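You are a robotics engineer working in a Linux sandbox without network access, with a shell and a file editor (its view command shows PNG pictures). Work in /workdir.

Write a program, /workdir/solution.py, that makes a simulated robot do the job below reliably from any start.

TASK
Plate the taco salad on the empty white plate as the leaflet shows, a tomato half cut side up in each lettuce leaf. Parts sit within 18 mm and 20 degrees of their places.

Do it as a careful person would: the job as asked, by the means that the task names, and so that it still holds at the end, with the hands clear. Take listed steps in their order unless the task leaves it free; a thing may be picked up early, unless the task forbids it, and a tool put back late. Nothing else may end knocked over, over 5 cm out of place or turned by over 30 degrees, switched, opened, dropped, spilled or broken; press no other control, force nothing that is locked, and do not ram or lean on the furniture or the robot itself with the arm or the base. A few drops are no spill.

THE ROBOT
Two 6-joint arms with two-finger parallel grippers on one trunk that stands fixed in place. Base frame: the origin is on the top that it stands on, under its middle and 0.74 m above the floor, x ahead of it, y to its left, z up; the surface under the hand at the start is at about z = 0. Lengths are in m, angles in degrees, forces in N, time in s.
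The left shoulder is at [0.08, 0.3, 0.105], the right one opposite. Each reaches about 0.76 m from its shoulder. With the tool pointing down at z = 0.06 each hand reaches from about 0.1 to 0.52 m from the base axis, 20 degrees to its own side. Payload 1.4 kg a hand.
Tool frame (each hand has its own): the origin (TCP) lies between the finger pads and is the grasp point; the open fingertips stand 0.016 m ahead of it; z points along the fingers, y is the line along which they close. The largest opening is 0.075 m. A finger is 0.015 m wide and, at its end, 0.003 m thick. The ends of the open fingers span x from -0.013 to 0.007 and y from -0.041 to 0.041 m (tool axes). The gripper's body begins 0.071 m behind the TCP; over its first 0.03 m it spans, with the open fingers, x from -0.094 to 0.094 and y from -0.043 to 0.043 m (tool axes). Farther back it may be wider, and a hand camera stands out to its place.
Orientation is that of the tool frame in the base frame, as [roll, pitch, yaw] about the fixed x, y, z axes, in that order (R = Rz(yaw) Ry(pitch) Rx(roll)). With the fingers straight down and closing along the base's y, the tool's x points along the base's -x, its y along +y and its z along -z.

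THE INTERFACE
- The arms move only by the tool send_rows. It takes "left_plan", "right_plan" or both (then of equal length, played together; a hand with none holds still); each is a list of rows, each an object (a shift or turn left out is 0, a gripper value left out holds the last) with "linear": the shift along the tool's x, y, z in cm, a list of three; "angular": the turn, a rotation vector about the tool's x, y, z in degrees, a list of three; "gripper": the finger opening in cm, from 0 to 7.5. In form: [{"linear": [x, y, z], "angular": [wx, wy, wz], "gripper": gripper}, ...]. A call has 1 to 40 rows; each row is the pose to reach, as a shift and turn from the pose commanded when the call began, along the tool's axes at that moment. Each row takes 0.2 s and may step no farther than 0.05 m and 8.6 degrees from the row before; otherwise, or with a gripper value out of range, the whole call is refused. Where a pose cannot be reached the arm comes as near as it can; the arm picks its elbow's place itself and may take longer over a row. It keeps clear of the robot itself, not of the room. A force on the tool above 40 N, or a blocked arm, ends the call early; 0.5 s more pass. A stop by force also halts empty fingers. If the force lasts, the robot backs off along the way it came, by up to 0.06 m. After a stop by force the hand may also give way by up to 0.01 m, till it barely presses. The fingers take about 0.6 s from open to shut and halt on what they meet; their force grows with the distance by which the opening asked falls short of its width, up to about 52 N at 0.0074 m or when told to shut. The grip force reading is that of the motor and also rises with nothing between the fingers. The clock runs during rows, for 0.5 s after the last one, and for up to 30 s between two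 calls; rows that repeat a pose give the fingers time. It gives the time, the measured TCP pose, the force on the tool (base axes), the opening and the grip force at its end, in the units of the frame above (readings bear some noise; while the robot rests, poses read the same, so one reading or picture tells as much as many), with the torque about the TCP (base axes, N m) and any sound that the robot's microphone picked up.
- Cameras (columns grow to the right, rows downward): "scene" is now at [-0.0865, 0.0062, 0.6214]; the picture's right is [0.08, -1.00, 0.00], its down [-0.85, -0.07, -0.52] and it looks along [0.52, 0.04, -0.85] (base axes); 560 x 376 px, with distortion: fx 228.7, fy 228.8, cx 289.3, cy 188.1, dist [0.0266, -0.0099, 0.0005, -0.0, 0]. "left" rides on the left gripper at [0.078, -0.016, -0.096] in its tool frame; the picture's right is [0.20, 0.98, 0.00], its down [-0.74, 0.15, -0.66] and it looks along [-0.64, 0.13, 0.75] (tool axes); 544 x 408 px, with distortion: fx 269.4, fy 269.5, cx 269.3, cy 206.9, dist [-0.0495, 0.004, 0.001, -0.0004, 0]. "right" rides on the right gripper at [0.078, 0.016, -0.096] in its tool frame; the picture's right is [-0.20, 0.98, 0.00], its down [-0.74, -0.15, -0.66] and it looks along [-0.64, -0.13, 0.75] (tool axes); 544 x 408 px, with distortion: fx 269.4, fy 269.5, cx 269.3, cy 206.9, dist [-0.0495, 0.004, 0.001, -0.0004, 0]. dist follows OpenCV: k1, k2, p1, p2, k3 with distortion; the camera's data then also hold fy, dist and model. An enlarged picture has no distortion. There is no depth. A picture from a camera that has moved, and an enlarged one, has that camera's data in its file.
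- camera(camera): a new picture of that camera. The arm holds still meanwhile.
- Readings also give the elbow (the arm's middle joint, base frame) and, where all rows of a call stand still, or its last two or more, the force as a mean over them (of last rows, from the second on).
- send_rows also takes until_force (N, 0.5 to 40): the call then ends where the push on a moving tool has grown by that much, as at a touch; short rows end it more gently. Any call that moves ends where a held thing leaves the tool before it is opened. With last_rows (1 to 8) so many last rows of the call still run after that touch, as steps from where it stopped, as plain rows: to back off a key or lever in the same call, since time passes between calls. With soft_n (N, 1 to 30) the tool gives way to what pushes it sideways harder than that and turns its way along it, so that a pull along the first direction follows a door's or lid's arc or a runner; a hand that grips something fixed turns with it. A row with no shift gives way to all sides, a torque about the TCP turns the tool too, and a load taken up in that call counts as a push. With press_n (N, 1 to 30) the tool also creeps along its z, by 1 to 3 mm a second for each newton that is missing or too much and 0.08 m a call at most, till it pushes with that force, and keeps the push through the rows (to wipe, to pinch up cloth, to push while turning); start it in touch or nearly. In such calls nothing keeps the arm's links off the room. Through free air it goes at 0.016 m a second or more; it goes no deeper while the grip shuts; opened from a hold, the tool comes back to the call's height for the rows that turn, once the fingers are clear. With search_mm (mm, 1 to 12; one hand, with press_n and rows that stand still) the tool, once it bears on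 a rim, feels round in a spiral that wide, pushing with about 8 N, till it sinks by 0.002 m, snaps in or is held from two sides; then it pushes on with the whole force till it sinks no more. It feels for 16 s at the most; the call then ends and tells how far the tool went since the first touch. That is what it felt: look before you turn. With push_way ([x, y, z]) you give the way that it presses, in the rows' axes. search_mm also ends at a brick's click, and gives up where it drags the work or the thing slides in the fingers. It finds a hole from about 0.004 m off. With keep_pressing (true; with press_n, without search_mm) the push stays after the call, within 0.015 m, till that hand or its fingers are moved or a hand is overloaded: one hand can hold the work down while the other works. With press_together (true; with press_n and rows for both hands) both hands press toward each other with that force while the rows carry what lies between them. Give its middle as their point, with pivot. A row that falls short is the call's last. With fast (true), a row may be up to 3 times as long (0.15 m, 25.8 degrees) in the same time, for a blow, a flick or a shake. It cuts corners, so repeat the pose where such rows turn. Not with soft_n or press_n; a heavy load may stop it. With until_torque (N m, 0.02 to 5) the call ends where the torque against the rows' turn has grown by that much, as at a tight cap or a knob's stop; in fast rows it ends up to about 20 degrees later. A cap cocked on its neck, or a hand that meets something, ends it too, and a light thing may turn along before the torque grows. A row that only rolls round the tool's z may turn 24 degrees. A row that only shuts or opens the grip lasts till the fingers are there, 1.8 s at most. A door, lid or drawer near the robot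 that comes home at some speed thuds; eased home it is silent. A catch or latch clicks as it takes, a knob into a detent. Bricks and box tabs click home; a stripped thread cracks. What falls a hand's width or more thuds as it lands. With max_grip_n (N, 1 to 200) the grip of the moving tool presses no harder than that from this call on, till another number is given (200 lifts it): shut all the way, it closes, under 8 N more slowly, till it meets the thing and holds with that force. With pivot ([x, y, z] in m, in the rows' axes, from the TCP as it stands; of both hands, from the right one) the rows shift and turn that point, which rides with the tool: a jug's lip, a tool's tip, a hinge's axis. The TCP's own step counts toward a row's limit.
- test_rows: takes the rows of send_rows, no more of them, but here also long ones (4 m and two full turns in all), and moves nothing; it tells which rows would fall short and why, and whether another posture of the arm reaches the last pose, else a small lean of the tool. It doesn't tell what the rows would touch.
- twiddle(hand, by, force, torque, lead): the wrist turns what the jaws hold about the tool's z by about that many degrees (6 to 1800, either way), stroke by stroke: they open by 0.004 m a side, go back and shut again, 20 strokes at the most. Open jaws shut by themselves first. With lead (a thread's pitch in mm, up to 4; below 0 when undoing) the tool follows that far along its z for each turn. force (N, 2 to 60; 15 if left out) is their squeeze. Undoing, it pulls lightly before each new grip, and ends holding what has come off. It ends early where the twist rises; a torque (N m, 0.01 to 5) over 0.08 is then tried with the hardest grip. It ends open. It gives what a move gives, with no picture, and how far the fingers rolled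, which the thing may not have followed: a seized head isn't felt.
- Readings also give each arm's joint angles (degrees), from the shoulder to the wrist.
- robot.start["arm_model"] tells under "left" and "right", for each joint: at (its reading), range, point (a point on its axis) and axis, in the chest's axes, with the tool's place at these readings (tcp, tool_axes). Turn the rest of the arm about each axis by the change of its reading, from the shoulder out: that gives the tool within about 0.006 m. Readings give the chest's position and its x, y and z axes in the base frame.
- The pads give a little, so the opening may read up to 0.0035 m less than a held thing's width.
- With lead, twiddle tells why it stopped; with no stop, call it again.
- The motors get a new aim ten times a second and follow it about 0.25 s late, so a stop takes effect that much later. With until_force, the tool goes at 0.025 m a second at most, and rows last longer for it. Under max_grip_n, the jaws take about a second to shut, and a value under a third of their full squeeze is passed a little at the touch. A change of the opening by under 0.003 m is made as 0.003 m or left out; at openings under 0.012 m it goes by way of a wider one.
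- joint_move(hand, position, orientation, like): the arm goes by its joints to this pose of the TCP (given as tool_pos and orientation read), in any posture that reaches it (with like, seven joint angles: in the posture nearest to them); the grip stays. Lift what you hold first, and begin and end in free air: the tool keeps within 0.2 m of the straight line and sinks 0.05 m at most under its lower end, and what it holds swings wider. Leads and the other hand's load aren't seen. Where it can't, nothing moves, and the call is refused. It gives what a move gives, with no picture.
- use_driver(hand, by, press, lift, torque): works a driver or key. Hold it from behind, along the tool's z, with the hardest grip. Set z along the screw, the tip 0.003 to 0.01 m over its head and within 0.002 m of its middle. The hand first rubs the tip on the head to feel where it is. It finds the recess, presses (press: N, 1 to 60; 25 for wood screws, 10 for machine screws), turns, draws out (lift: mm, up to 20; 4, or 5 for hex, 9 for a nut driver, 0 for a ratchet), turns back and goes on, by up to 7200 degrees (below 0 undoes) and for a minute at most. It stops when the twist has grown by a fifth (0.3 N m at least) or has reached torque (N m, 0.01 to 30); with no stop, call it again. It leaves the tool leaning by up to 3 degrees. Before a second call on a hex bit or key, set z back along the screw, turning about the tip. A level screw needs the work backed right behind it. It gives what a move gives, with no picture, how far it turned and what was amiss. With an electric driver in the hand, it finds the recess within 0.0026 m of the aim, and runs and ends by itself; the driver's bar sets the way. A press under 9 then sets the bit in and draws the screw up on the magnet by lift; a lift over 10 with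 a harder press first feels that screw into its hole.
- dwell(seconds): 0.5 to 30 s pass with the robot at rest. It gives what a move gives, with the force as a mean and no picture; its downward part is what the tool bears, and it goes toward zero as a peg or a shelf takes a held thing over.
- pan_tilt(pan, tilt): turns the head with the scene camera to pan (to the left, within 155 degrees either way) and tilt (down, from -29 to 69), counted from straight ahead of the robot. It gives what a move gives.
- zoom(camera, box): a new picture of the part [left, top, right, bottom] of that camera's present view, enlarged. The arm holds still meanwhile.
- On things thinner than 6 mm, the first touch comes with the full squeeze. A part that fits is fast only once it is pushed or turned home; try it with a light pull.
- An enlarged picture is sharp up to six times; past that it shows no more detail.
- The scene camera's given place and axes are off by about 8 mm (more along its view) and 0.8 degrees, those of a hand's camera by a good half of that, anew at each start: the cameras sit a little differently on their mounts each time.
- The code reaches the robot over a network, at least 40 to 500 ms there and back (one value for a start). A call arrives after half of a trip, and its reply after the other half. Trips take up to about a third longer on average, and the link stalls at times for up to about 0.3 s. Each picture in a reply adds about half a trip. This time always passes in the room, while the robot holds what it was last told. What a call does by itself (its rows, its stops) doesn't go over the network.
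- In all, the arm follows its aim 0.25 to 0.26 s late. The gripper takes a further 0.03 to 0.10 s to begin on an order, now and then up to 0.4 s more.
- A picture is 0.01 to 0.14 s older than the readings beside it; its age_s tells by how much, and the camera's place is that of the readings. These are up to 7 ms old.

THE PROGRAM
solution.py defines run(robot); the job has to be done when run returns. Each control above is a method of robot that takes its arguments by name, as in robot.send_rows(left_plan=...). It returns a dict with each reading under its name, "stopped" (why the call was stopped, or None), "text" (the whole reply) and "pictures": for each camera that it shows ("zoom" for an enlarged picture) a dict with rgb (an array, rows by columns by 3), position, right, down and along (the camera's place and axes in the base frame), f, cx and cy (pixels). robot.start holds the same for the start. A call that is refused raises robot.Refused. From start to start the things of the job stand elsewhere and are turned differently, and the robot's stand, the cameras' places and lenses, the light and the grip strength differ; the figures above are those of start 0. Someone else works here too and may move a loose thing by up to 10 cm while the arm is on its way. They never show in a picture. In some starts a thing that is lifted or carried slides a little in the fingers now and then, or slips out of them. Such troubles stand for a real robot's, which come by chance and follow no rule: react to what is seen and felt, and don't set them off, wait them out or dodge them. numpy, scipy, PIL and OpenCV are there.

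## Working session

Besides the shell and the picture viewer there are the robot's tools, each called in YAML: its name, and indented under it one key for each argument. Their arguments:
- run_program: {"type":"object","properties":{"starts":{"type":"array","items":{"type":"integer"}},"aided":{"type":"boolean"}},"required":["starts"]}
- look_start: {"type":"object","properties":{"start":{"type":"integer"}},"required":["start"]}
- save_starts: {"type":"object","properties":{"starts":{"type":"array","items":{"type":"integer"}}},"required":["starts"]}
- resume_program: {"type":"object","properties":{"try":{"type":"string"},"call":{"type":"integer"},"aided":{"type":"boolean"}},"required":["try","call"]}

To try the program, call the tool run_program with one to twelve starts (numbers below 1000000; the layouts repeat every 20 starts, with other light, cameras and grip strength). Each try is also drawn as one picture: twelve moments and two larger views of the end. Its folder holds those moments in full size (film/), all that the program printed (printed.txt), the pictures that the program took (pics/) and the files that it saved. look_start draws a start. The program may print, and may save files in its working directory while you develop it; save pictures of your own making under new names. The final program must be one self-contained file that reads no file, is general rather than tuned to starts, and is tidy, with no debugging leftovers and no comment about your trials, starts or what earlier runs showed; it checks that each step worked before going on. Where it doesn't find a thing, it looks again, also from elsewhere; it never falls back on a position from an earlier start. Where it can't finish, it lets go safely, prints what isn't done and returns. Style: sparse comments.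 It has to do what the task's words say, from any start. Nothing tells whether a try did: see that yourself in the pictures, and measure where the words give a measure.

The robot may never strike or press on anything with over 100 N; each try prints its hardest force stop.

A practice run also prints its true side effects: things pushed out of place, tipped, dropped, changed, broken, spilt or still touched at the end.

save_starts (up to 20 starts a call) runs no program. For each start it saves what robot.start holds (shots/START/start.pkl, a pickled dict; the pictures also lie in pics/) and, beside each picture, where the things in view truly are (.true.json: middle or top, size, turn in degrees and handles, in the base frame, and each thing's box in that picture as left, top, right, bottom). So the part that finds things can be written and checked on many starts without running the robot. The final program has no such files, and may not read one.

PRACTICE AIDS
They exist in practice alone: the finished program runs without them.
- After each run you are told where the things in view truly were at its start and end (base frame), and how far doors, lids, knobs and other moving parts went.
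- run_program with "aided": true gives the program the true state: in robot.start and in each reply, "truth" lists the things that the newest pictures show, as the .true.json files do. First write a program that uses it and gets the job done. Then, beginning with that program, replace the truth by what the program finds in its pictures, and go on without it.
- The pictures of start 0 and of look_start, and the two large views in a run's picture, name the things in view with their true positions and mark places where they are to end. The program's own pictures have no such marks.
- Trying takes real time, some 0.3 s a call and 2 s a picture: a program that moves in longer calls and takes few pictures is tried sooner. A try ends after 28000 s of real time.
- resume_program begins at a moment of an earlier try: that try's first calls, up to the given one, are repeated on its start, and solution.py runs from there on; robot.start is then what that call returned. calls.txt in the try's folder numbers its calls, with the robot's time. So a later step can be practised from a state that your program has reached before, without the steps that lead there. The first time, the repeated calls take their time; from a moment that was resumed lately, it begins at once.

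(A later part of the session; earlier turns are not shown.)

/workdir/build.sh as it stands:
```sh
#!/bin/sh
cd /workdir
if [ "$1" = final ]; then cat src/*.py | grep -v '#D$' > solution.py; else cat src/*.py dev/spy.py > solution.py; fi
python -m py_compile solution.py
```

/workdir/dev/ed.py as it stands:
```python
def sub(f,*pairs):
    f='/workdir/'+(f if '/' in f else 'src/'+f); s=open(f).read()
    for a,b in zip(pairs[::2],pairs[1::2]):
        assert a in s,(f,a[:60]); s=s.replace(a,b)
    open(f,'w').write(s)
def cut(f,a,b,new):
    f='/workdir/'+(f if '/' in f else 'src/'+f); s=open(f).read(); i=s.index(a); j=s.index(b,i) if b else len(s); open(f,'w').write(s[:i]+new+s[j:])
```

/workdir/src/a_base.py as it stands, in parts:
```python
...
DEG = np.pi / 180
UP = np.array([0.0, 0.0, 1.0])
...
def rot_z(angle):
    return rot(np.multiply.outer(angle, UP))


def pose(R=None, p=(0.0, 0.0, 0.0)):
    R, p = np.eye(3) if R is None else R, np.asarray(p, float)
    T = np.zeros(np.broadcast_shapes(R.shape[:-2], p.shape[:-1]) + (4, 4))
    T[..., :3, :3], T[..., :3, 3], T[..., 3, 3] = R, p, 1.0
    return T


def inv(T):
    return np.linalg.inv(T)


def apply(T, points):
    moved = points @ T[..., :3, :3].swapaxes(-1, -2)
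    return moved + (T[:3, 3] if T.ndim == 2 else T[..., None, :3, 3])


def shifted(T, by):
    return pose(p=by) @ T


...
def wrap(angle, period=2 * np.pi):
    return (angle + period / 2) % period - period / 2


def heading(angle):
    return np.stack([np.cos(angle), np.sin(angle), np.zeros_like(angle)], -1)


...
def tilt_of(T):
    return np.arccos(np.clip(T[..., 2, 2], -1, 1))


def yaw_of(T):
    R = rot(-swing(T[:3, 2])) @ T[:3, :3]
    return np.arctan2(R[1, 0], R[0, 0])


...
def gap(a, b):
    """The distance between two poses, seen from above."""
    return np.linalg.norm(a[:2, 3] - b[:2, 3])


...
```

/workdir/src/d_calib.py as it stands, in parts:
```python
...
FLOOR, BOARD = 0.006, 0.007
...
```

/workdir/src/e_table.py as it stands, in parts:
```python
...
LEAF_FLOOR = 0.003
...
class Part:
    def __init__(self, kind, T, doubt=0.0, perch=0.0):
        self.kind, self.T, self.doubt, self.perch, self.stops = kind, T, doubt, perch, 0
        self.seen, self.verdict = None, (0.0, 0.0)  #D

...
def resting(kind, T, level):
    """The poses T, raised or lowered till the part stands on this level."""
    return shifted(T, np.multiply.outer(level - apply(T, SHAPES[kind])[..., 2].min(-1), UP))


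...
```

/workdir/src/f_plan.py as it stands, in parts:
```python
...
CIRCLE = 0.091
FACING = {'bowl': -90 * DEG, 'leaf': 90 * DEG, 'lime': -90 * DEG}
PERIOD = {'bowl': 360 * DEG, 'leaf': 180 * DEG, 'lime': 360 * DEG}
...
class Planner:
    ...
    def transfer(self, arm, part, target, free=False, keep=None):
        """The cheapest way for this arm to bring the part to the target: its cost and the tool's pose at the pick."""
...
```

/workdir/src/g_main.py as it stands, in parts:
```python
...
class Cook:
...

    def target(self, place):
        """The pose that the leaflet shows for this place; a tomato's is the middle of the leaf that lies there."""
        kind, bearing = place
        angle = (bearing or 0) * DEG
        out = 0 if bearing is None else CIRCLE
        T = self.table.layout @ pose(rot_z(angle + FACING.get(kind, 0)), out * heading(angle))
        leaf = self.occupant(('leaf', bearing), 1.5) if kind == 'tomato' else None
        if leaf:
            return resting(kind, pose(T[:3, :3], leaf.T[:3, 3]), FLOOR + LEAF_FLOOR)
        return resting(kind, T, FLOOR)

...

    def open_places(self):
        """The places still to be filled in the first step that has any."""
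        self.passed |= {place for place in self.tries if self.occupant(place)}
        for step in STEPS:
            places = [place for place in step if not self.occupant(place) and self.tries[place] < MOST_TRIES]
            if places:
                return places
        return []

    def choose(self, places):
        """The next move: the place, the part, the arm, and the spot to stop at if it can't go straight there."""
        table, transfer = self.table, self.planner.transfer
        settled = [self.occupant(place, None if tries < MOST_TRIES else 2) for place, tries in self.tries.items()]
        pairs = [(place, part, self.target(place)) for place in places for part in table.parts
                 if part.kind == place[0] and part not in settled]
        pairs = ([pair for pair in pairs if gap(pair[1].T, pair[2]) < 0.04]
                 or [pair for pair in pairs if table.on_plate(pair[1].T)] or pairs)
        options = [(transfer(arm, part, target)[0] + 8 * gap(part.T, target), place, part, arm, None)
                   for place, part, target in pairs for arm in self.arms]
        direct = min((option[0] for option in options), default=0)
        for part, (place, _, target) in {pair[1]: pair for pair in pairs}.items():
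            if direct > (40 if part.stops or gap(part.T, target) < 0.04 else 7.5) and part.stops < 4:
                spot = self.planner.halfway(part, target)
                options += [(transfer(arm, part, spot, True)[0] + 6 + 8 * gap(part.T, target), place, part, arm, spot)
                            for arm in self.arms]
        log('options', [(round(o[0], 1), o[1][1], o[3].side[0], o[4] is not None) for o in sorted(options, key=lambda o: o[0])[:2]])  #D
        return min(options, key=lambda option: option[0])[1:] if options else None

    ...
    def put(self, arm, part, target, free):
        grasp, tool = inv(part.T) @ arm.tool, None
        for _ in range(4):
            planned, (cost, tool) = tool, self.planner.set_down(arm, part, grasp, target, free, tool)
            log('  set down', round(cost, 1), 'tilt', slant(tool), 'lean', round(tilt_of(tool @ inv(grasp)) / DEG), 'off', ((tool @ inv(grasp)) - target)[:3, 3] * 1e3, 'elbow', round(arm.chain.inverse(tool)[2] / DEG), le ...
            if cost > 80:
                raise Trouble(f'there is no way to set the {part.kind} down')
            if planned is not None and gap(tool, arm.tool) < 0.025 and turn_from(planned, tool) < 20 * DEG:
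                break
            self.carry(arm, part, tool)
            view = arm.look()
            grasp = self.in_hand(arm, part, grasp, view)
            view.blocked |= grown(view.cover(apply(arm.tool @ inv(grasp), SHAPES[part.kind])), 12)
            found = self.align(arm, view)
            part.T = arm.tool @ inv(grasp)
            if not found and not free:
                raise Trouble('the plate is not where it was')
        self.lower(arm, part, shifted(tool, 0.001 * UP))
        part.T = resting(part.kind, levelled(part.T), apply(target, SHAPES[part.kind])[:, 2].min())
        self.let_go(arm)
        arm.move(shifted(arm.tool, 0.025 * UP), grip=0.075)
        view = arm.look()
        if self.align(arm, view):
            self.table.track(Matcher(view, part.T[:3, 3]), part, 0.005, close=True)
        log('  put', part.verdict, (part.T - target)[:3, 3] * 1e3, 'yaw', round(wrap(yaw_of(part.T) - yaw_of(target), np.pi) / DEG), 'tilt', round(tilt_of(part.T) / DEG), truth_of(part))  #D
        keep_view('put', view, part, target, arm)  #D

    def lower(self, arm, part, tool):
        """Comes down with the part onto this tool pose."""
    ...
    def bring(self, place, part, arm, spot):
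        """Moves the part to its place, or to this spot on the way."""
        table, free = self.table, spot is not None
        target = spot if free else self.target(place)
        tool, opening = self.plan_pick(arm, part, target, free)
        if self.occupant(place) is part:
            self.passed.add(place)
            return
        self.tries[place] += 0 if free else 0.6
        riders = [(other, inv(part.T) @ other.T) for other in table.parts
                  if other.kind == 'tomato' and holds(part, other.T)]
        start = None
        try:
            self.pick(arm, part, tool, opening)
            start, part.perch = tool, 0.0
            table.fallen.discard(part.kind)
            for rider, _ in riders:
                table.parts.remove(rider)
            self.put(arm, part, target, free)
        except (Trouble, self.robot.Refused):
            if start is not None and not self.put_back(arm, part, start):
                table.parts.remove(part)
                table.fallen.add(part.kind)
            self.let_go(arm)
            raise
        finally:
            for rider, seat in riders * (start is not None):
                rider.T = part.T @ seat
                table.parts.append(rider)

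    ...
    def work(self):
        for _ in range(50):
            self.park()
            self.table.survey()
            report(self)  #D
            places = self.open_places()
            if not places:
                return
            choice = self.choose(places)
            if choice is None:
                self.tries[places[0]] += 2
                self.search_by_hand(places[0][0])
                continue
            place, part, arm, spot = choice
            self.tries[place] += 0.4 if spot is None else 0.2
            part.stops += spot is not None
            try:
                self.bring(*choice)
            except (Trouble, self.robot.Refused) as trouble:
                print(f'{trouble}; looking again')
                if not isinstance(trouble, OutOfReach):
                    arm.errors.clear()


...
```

```bash
cd /workdir; for s in 69 74 77 94 82 71; do echo == $s; grep -n -B7 -A0 "missed" runs/079_start$s/log.txt | cut -c1-170; done; echo; grep -n "sour\|^SURVEY.*\[" runs/079_start66/log.txt | cut -c1-170
```

```text
== 69
75-  touch 29.2 0.0
76-  touch 27.0 0.0
77-  touch 24.8 0.1
78-  touch 23.0 0.1
79-  touch 20.9 0.2
80-  touch 19.099999999999998 0.0
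81-  shut False 0.0191 0.0 tilt 0 opening 52 elbow 111
82:the fingers missed the tomato; looking again
== 74
61-  touch 29.0 0.1
62-  touch 27.0 0.0
63-  touch 25.0 0.1
64-  touch 23.0 0.0
65-  touch 21.1 0.1
66-  touch 19.0 0.1
67-  shut False 0.019 0.1 tilt 0 opening 52 elbow 52
68:the fingers missed the tomato; looking again
--
95-  hover tomato True (0.08 1.00) shift [ 1.8 -0.8  2.8] z 1.8 tilt 15 | err [-1.9 -2.1  0.2] yaw 50 ttilt 19 z 0.01
96-  touch 38.1 0.7
97-  touch 42.1 0.5
98-  touch 40.0 0.2
99-  touch 38.4 0.7
100-  touch 37.400000000000006 1.0
101-  shut False 0.0357 1.4 tilt 5 opening 52 elbow 145
102:the fingers missed the tomato; looking again
== 77
59-  touch 28.7 0.0
60-  touch 26.700000000000003 0.2
61-  touch 24.8 0.3
62-  touch 22.8 0.0
63-  touch 20.8 0.1
64-  touch 18.8 0.1
65-  shut False 0.0188 0.1 tilt 0 opening 52 elbow 107
66:the fingers missed the tomato; looking again
== 94
76-SURVEY 231 11  worst leaf 0.49 bow2/5 lea3/3 lea1/2 lea2/5 tom4/2
77-options [(5.7, 0, 'r', False), (8.2, 0, 'r', False)]
78-  refused 2.1 21
79-  refused 2.1 12
80-  hover tomato True (0.25 1.00) shift [-0.9  2.5  1.6] z 0.7 tilt 0 | err [-1.6 -3.7 -1. ] yaw -79 ttilt 17 z 0.01
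81-  miss [0.1 0.7 1.7] [0.2 0.5 2.5] then [0.  0.5 2.5]
82-  shut False 0.0384 2.6 tilt 0 opening 52 elbow 142
83:the fingers missed the tomato; looking again
== 82
43-  touch 43.9 0.0
44-  touch 42.0 0.1
45-  touch 40.0 0.0
46-  touch 38.0 0.1
47-  touch 36.0 0.0
48-  touch 34.1 0.0
49-  shut False 0.0341 0.0 tilt 0 opening 68 elbow 131
50:the fingers missed the leaf; looking again
== 71
49-  touch 44.0 0.0
50-  touch 42.1 0.1
51-  touch 40.0 0.0
52-  touch 38.1 0.1
53-  touch 35.9 0.0
54-  touch 34.0 0.1
55-  shut False 0.034 0.1 tilt 0 opening 68 elbow 85
56:the fingers missed the leaf; looking again

3:SURVEY 60 10 ['sour cream'] worst leaf 0.6 
15:SURVEY 105 10 ['sour cream'] worst leaf 0.43 bow1/3
26:SURVEY 153 10 ['sour cream'] worst leaf 0.45 bow1/3 lea4/3
36:SURVEY 197 10 ['sour cream'] worst bowl 0.38 bow1/4 lea3/3 lea4/3
46:SURVEY 241 10 ['sour cream'] worst bowl 0.41 bow1/4 lea2/3 lea3/3 lea4/3
55:SURVEY 286 10 ['sour cream'] worst bowl 0.41 bow1/4 lea2/3 lea3/3 lea4/3 tom5/3
65:SURVEY 330 10 ['sour cream'] worst bowl 0.41 bow1/4 lea2/3 lea3/3 lea4/3 tom4/3
78:SURVEY 378 10 ['sour cream'] worst bowl 0.4 bow1/4 lea2/3 lea5/3 lea4/3 tom4/3 tom5/3
88:SURVEY 425 10 ['sour cream'] worst bowl 0.39 bow1/4 lea2/3 lea5/3 lea4/3 tom5/3 tom5/3
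98:SURVEY 469 10 ['sour cream'] worst bowl 0.44 bow1/4 lea2/3 lea5/3 lea4/3 tom1/2 tom4/3 tom5/3
107:SURVEY 508 10 ['sour cream'] worst bowl 0.44 bow1/4 lea2/3 lea5/3 lea4/3 tom1/2 tom5/3 tom5/3 sal2/2
109:SURVEY 534 11  worst sour cream 1.02 bow1/4 lea2/3 lea5/3 lea4/3 tom1/2 tom4/3 tom5/3 sal2/2
111:  hover sour cream True (0.36 1.00) shift [-5.9 -1.6  0.6] z 1.6 tilt 0 | err [ 5.  -2.6  1.6] yaw 88 ttilt 0 z 0.015
157:FINAL tries {('sour cream', -156): 3.0} cpu 81
```

```bash
cd /workdir; sed -n '54,185p' runs/079_start74/log.txt | grep -v "touch" | cut -c1-170; echo; sed -n '107,160p' runs/079_start66/log.txt | cut -c1-170
```

```text
  miss [-0.3 -2.2 -2.7] [1.8 1.2 5.2] then [ 0.4  0.3 -1.8]
  rim [75, 75] 75 [-1.3  2.1  0.9]
  put (0.41 1.00) [ 4.3 -1.3 -1.7] yaw 1 tilt 0 | err [-3.  -1.3 -2.2] yaw -0 ttilt 0 z 0.017
SURVEY 200 11  worst leaf 0.49 bow1/5 lea2/3 lea3/2 lea2/5
options [(3.0, -68, 'l', False), (3.9, -68, 'l', False)]
  hover tomato True (0.08 1.00) shift [-0.2  1.3  6.3] z 13.6 tilt 0 | err [-3.9  1.9  7. ] yaw 15 ttilt 0 z 0.015
  miss [-0.1 -0.8  1.8] [-0.4  0.6 -3.4] then [ 0.2  0.4 -0.4]
  shut False 0.019 0.1 tilt 0 opening 52 elbow 52
the fingers missed the tomato; looking again
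  lost tomato [ 165.3 -134.4   22. ] (3.47 1.00)
SURVEY 242 11  worst leaf 0.5 bow1/5 lea2/3 lea3/3 lea2/5
options [(2.6, -68, 'l', False), (3.1, -68, 'r', False)]
  hover tomato True (0.05 1.00) shift [-2.4 -5.5  5. ] z 12.3 tilt 0 | err [-3.9 -5.9  5.7] yaw 26 ttilt 0 z 0.015
  shut True 0.0281 5.1 tilt 0 opening 52 elbow 94
  in hand 0.67 [-1.2  2.  -0.9] [0.1 0.4 0.1] 0.0281 4.6 | err [0.8 2.7 3.2] yaw 28 ttilt 1 z 0.063
  rim [52, 52] 53 [-4.9  0.7  0.2]
  set down 0.9 tilt 0 lean 0 off [0. 0. 0.] elbow 83
  rim [66, 66] 67 [0.3 1.1 0.1]
  put (0.12 1.00) [-1.  -3.1 -2.3] yaw -87 tilt 0 | err [-6.5 -0.6 -1.9] yaw 44 ttilt 0 z 0.017
SURVEY 275 11  worst bowl 0.46 bow1/5 lea2/3 lea4/2 lea2/4 tom2/4
options [(5.1, 0, 'l', False), (5.2, 68, 'l', False)]
  refused 1.4 24
  refused 1.4 21
  refused 1.8 11
  refused 3.4 10
  refused 3.8 7
  refused 6.8 15
  refused 13.4 22
  refused 14.7 37
no grasp on the tomato is in reach; looking again
SURVEY 288 11  worst leaf 0.47 bow1/5 lea2/3 lea3/3 lea2/5 tom2/4
options [(5.6, 0, 'r', False), (8.4, 0, 'r', False)]
  refused 2.0 23
  refused 2.0 14
  hover tomato True (0.08 1.00) shift [ 1.8 -0.8  2.8] z 1.8 tilt 15 | err [-1.9 -2.1  0.2] yaw 50 ttilt 19 z 0.01
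  shut False 0.0357 1.4 tilt 5 opening 52 elbow 145
the fingers missed the tomato; looking again
SURVEY 322 11  worst leaf 0.45 bow1/5 lea2/3 lea4/2 lea2/5 tom2/4
options [(8.9, 0, 'r', False), (9.1, 0, 'r', False)]
  refused 5.3 17
  refused 5.5 15
  refused 9.2 -3
  refused 12.2 20
  refused 14.8 0
  refused 19.3 -5
  refused 20.7 5
  refused 21.9 -16
no grasp on the tomato is in reach; looking again
SURVEY 335 11  worst leaf 0.47 bow1/4 lea2/3 lea4/2 lea2/5 tom2/4
options [(8.8, 0, 'r', False), (12.7, 68, 'r', True)]
  hover tomato True (0.04 1.00) shift [-5.4 -4.5 -0. ] z -0.2 tilt 37 | err [-9.2 -3.4 -0.8] yaw -7 ttilt 40 z 0.01
  hover tomato True (0.03 1.00) shift [ 2.8  1.  -0.5] z -0.7 tilt 38 | err [-1.   2.1 -1.4] yaw 17 ttilt 40 z 0.01
  hover tomato True (0.04 1.00) shift [-2.2 -2.  -0. ] z -0.4 tilt 34 | err [-6.  -0.9 -1.4] yaw 19 ttilt 40 z 0.01
  shut True 0.0293 1.8 tilt 14 opening 52 elbow 144
  in hand 0.17 [-0.9  0.1 -0.3] [0.  0.4 0.2] 0.0293 1.6 | err [-3.8  1.7 -2.3] yaw 20 ttilt 24 z 0.068
  rim [46, 46] 46 [-1.  -2.5  2.8]
  set down 5.1 tilt 10 lean 20 off [0.  0.  0.3] elbow 45
  rim [56, 56] 57 [-2.1  1.1 -0.1]
  put (0.11 1.00) [-0.9 -3.8  0.2] yaw -83 tilt 0 | err [-5.5 -1.2 -0.4] yaw 23 ttilt 8 z 0.018
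SURVEY 376 11  worst bowl 0.47 bow1/5 lea5/4 lea4/2 lea2/5 tom3/4 tom2/4
options [(22.1, 68, 'l', True), (23.6, 68, 'r', True)]
  refused 11.9 4
  refused 14.5 26
  refused 24.1 -6
  refused 33.3 -10
  refused 42.6 4
  refused 45.5 -15
  refused 47.4 28
  refused 54.5 0
no grasp on the tomato is in reach; looking again
SURVEY 388 11  worst leaf 0.48 bow1/5 lea5/4 lea4/3 lea2/5 tom3/4 tom2/4
options [(23.6, 68, 'r', True), (54.8, 68, 'r', False)]
  refused 13.4 9
  refused 18.1 12
  refused 26.4 3
  refused 27.3 -1
  refused 28.7 -20
  refused 34.1 -3
  refused 39.6 5
  refused 46.3 2
no grasp on the tomato is in reach; looking again
SURVEY 400 11  worst bowl 0.46 bow1/5 lea5/4 lea4/3 lea2/5 tom3/4 tom3/2
options [(60.4, 68, 'r', True), (75.2, 68, 'l', False)]
  refused 50.2 -16
  refused 51.3 -5
  refused 60.2 -21
  refused 61.0 -17
  refused 62.4 -1
  refused 68.0 -21
  refused 74.6 -3
  refused 75.3 1
no grasp on the tomato is in reach; looking again
SURVEY 412 11  worst bowl 0.46 bow1/5 lea5/4 lea4/2 lea2/5 tom3/4 tom2/4
options [(70.1, 68, 'l', False), (74.1, 68, 'l', True)]
  refused 65.9 3
  refused 67.6 15
  refused 75.3 2
no grasp on the tomato is in reach; looking again
SURVEY 419 11  worst bowl 0.46 bow1/5 lea6/4 lea4/3 lea2/5 tom3/2 tom2/4
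options [(19.3, 68, 'l', False), (40.7, 68, 'r', False)]
  refused 15.1 2
  refused 17.4 5
  refused 18.6 -5
  refused 19.8 4
  refused 20.4 18
  hover tomato True (0.12 1.00) shift [-8.  -2.4  5.5] z 5.7 tilt 19 | err [-11.   -2.4   4.3] yaw 12 ttilt 28 z 0.01
  refused 14.3 29
  refused 25.3 16
  refused 34.6 23
  miss [ 0.  -0.1  2.1] [ 0.8 -1.1  4.5] then [-0.3 -1.6  4.4]
  relieved 4.4 [0.4 0.3 5.2]
  shut True 0.0278 4.0 tilt 10 opening 52 elbow 58
  detour 31 6.59 5.54
  in hand 0.86 [ 0.2 -2.3  0.7] [0.1 0.3 0.1] 0.0278 4.5 | err [-4.6  4.  -3.1] yaw 12 ttilt 22 z 0.092
  rim [52, 52] 54 [ 1.3 -6.9  1.8]
  set down 1.3 tilt 4 lean 10 off [0.  0.  0.1] elbow 60
  rim [62, 62] 63 [ 0.8  0.8 -0.1]
  put (0.13 1.00) [ 1.4 -0.5 -2.7] yaw -6 tilt 0 | err [-2.6 -2.7 -2.4] yaw 7 ttilt 0 z 0.017
SURVEY 464 11  worst bowl 0.5 bow1/5 lea5/4 lea3/2 lea2/5 tom3/4 tom1/2 tom4/2

SURVEY 508 10 ['sour cream'] worst bowl 0.44 bow1/4 lea2/3 lea5/3 lea4/3 tom1/2 tom5/3 tom5/3 sal2/2
options []
SURVEY 534 11  worst sour cream 1.02 bow1/4 lea2/3 lea5/3 lea4/3 tom1/2 tom4/3 tom5/3 sal2/2
options [(2.7, -156, 'l', False), (1002.7, -156, 'r', False)]
  hover sour cream True (0.36 1.00) shift [-5.9 -1.6  0.6] z 1.6 tilt 0 | err [ 5.  -2.6  1.6] yaw 88 ttilt 0 z 0.015
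  shut True 0.0442 7.1 tilt 0 opening 67 elbow 135
  in hand 1.0 [-0.8  2.8 -0.7] [-0.1  1.1 -0. ] 0.0442 7.2 | err [ 5.1 -7.   2. ] yaw 89 ttilt 0 z 0.069
  rim [45, 45] 47 [-1.5  4.7  0.2]
  set down 0.0 tilt 1 lean 0 off [0. 0. 0.] elbow 119
  rim [59, 59] 61 [-0.3 -0.5  0. ]
  put (0.15 0.98) [-2.2 -0.5  2.6] yaw 16 tilt 0 | err [ 1.4 -2.2  2.6] yaw -90 ttilt 0 z 0.021
SURVEY 562 11  worst bowl 0.44 bow1/4 lea2/3 lea5/3 lea4/3 tom1/2 tom5/3 tom5/3 sou3/2 sal2/2
options [(9.2, -115, 'r', True), (9.3, -115, 'r', True)]
  hover lime True (0.18 1.00) shift [-0.3 -1.1 -1.3] z 5.3 tilt 0 | err [-3.1 -6.6 -1.7] yaw 1 ttilt 0 z 0.019
  shut True 0.0401 7.4 tilt 0 opening 64 elbow 117
  in hand 0.2 [-0.1 -0.3 -0.1] [ 0.6 -2.4  0.5] 0.0401 7.6 | err [ 2.7 -6.   2.2] yaw -1 ttilt 5 z 0.05
  rim [14, 14] 14 [-0.1 -1.  -1. ]
  set down 1.8 tilt 6 lean 4 off [0.  0.  0.8] elbow 120
  rim [17, 17] 18 [-0.7 -0.9 -0.8]
  put (0.25 1.00) [-0.4  1.7  1.9] yaw -60 tilt 0 | err [ 3.  -4.8  1.9] yaw -1 ttilt 0 z 0.012
SURVEY 589 11  worst lime 0.55 bow1/4 lea2/3 lea5/3 lea4/3 tom1/2 tom5/3 tom5/3 sou3/1 sal2/2
options [(2.8, -115, 'l', False), (3.8, -115, 'r', False)]
  hover lime True (0.17 1.00) shift [1.9 4.9 2.7] z 2.8 tilt 0 | err [ 4.  -0.3  2.8] yaw -4 ttilt 0 z 0.012
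  shut True 0.0405 6.9 tilt 0 opening 64 elbow 113
  in hand 0.17 [-0.8  1.4 -0.8] [-1.  -2.  -0.9] 0.0405 6.9 | err [ 0.4 -5.4  1.5] yaw -2 ttilt 1 z 0.068
  rim [50, 50] 50 [-0.8  1.3  0.2]
  set down 2.5 tilt 6 lean 4 off [ 3.2 -1.5  0.9] elbow 95
  rim [67, 67] 67 [ 0.9 -0.4 -0.2]
  put (0.55 1.00) [ 3.1 -2.3 -0.3] yaw -1 tilt 0 | err [-1.2 -6.9 -0.3] yaw -2 ttilt 0 z 0.018
SURVEY 617 11  worst bowl 0.44 bow1/4 lea2/3 lea5/3 lea4/3 tom1/2 tom5/2 tom5/3 sou3/1 sal2/2 lim4/2
options [(9.5, 115, 'r', True), (15.6, 115, 'l', True)]
  hover lime True (0.15 1.00) shift [-1.2 -0.9 -0.9] z 5.8 tilt 0 | err [-3.7 -6.3 -1.2] yaw 0 ttilt 0 z 0.019
  shut True 0.0401 7.0 tilt 0 opening 64 elbow 128
  in hand 0.16 [-0.2 -1.  -0.1] [-1.5 -2.6 -1.1] 0.0401 6.8 | err [ 3.8 -4.4  1.9] yaw 1 ttilt 1 z 0.05
  rim [16, 16] 27 [ 0.6 -1.6 -1.5]
  set down 0.3 tilt 3 lean 0 off [ 0. -0.  0.] elbow 106
  rim [26, 26] 27 [-0.7  2.6  5.3]
  put (0.63 1.00) [-2.   3.5  4. ] yaw -1 tilt 0 | err [ 2.5 -2.   4. ] yaw -1 ttilt 0 z 0.012
SURVEY 645 11  worst bowl 0.44 bow1/4 lea2/3 lea5/3 lea4/3 tom1/2 tom5/3 tom5/3 sou3/2 sal2/2 lim4/2
options [(5.0, 115, 'l', False), (21.1, 115, 'r', False)]
  hover lime True (0.49 1.00) shift [4.1 2.2 3.4] z 3.4 tilt 0 | err [ 5.4 -3.9  3.4] yaw -3 ttilt 0 z 0.012
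  shut True 0.0408 3.7 tilt 10 opening 64 elbow 109
  detour 31 1.06 0.45
  in hand 0.62 [0.5 0.9 0.1] [ 1.  -0.4 -1.3] 0.0408 4.5 | err [ 8.3 -6.6  0.6] yaw -2 ttilt 4 z 0.069
  rim [88, 88] 114 [-0.3 -1.1  0.4]
  set down 2.9 tilt 13 lean 4 off [0. 0. 1.] elbow 123
  rim [106, 106] 121 [ 0.6  0.5 -0. ]
  put (0.62 1.00) [1.1 0.1 3.2] yaw -2 tilt 0 | err [ 8.5 -7.6  3.2] yaw -4 ttilt 0 z 0.018
SURVEY 670 11  worst bowl 0.43 bow1/4 lea2/3 lea4/3 lea4/3 tom1/2 tom4/3 tom5/3 sou3/2 sal2/2 lim1/3 lim4/2
The taco salad is plated.
FINAL tries {('sour cream', -156): 3.0} cpu 81
SCORE bow1/2 lea7/3 lea8/2 lea8/2 tom7 tom10 tom7 sou6 sal4 lim4/1 lim7/1
```

```bash
cd /workdir/dev; cat > e.py <<'E'
from ed import *
cut('g_main.py', '    def target(self, place):', '    def open_places(self):', '''    def shown(self, place):
        """The pose that the leaflet shows for this place."""
        kind, bearing = place
        angle = (bearing or 0) * DEG
        out = 0 if bearing is None else CIRCLE
        return resting(kind, self.table.layout @ pose(rot_z(angle + FACING.get(kind, 0)), out * heading(angle)), FLOOR)

    def target(self, place):
        """The pose to aim at: the one shown, but for a tomato the nearest in the middle of the leaf that lies there."""
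        T = self.shown(place)
        leaf = self.occupant(('leaf', place[1]), 1.5) if place[0] == 'tomato' else None
        if not leaf:
            return T
        along = np.clip(apply(inv(leaf.T), T[:3, 3])[0] / 2, -0.003, 0.003)
        return resting('tomato', pose(T[:3, :3], apply(leaf.T, np.array([along, 0, 0]))), FLOOR + LEAF_FLOOR)

    def fault(self, part, place):
        """How far the part is from this place, as a share of what is allowed."""
        target = self.target(place)
        away = max(gap(part.T, target), gap(part.T, self.shown(place)))
        turn = wrap(yaw_of(part.T) - yaw_of(target), PERIOD[part.kind]) if part.kind in PERIOD else 0.0
        return max(away / 0.018, abs(turn) / (20 * DEG), tilt_of(part.T) / (32 * DEG))

    def occupant(self, place, leeway=None):
        lenient = place in self.passed or self.tries[place] > 1.9 or place[0] == 'tomato'
        return next((part for part in self.table.parts
                     if part.kind == place[0] and self.fault(part, place) < (leeway or (0.82 if lenient else 0.62))), None)

''')
sub('g_main.py', "        self.lower(arm, part, shifted(tool, 0.001 * UP))\n        part.T = resting", "        self.lower(arm, part, shifted(tool, (0.001 if free or part.kind != 'tomato' else 0.0035) * UP))\n        part.T = resting")
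sub('g_main.py', "        options = [(transfer(arm, part, target)[0] + 8 * gap(part.T, target), place, part, arm, None)\n", "        options = [(transfer(arm, part, target)[0] + 8 * gap(part.T, target) + 2 * part.snags, place, part, arm, None)\n")
sub('g_main.py', "                if not isinstance(trouble, OutOfReach):\n                    arm.errors.clear()", "                if isinstance(trouble, OutOfReach):\n                    part.snags += 1\n                else:\n                    arm.errors.clear()")
sub('g_main.py', "start, part.perch = tool, 0.0", "start, part.perch, part.snags = tool, 0.0, 0")
sub('e_table.py', "        self.kind, self.T, self.doubt, self.perch, self.stops = kind, T, doubt, perch, 0\n", "        self.kind, self.T, self.doubt, self.perch = kind, T, doubt, perch\n        self.stops = self.snags = 0\n")
E
python e.py; cat ed.py; cd ..; ./build.sh; sed -n '/def shown/,/def open_places/p' src/g_main.py; awk 'length>120' src/*.py | grep -v '#D$'
```

```text
def sub(f,*pairs):
    f='/workdir/'+(f if '/' in f else 'src/'+f); s=open(f).read()
    for a,b in zip(pairs[::2],pairs[1::2]):
        assert a in s,(f,a[:60]); s=s.replace(a,b)
    open(f,'w').write(s)
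def cut(f,a,b,new):
    f='/workdir/'+(f if '/' in f else 'src/'+f); s=open(f).read(); i=s.index(a); j=s.index(b,i) if b else len(s); open(f,'w').write(s[:i]+new+s[j:])
    def shown(self, place):
        """The pose that the leaflet shows for this place."""
        kind, bearing = place
        angle = (bearing or 0) * DEG
        out = 0 if bearing is None else CIRCLE
        return resting(kind, self.table.layout @ pose(rot_z(angle + FACING.get(kind, 0)), out * heading(angle)), FLOOR)

    def target(self, place):
        """The pose to aim at: the one shown, but for a tomato the nearest in the middle of the leaf that lies there."""
        T = self.shown(place)
        leaf = self.occupant(('leaf', place[1]), 1.5) if place[0] == 'tomato' else None
        if not leaf:
            return T
        along = np.clip(apply(inv(leaf.T), T[:3, 3])[0] / 2, -0.003, 0.003)
        return resting('tomato', pose(T[:3, :3], apply(leaf.T, np.array([along, 0, 0]))), FLOOR + LEAF_FLOOR)

    def fault(self, part, place):
        """How far the part is from this place, as a share of what is allowed."""
        target = self.target(place)
        away = max(gap(part.T, target), gap(part.T, self.shown(place)))
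        turn = wrap(yaw_of(part.T) - yaw_of(target), PERIOD[part.kind]) if part.kind in PERIOD else 0.0
        return max(away / 0.018, abs(turn) / (20 * DEG), tilt_of(part.T) / (32 * DEG))

    def occupant(self, place, leeway=None):
        lenient = place in self.passed or self.tries[place] > 1.9 or place[0] == 'tomato'
        return next((part for part in self.table.parts
                     if part.kind == place[0] and self.fault(part, place) < (leeway or (0.82 if lenient else 0.62))), None)

    def open_places(self):
                     if part.kind == place[0] and self.fault(part, place) < (leeway or (0.82 if lenient else 0.62))), None)
```

```bash
cd /workdir/dev; cat > e.py <<'E'
from ed import *
sub('g_main.py', '''        return next((part for part in self.table.parts
                     if part.kind == place[0] and self.fault(part, place) < (leeway or (0.82 if lenient else 0.62))), None)
''', '''        leeway = leeway or (0.82 if lenient else 0.62)
        return next((part for part in self.table.parts
                     if part.kind == place[0] and self.fault(part, place) < leeway), None)
''')
sub('g_main.py', "        self.lower(arm, part, shifted(tool, (0.001 if free or part.kind != 'tomato' else 0.0035) * UP))\n", "        # Inside a leaf the fingers open higher up, where they don't push against its ends.\n        self.lower(arm, part, shifted(tool, (0.0035 if part.kind == 'tomato' and not free else 0.001) * UP))\n")
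E
python e.py; cd ..; ./build.sh; awk 'length>120' src/*.py | grep -v '#D$'
```

```text
(no output)
```

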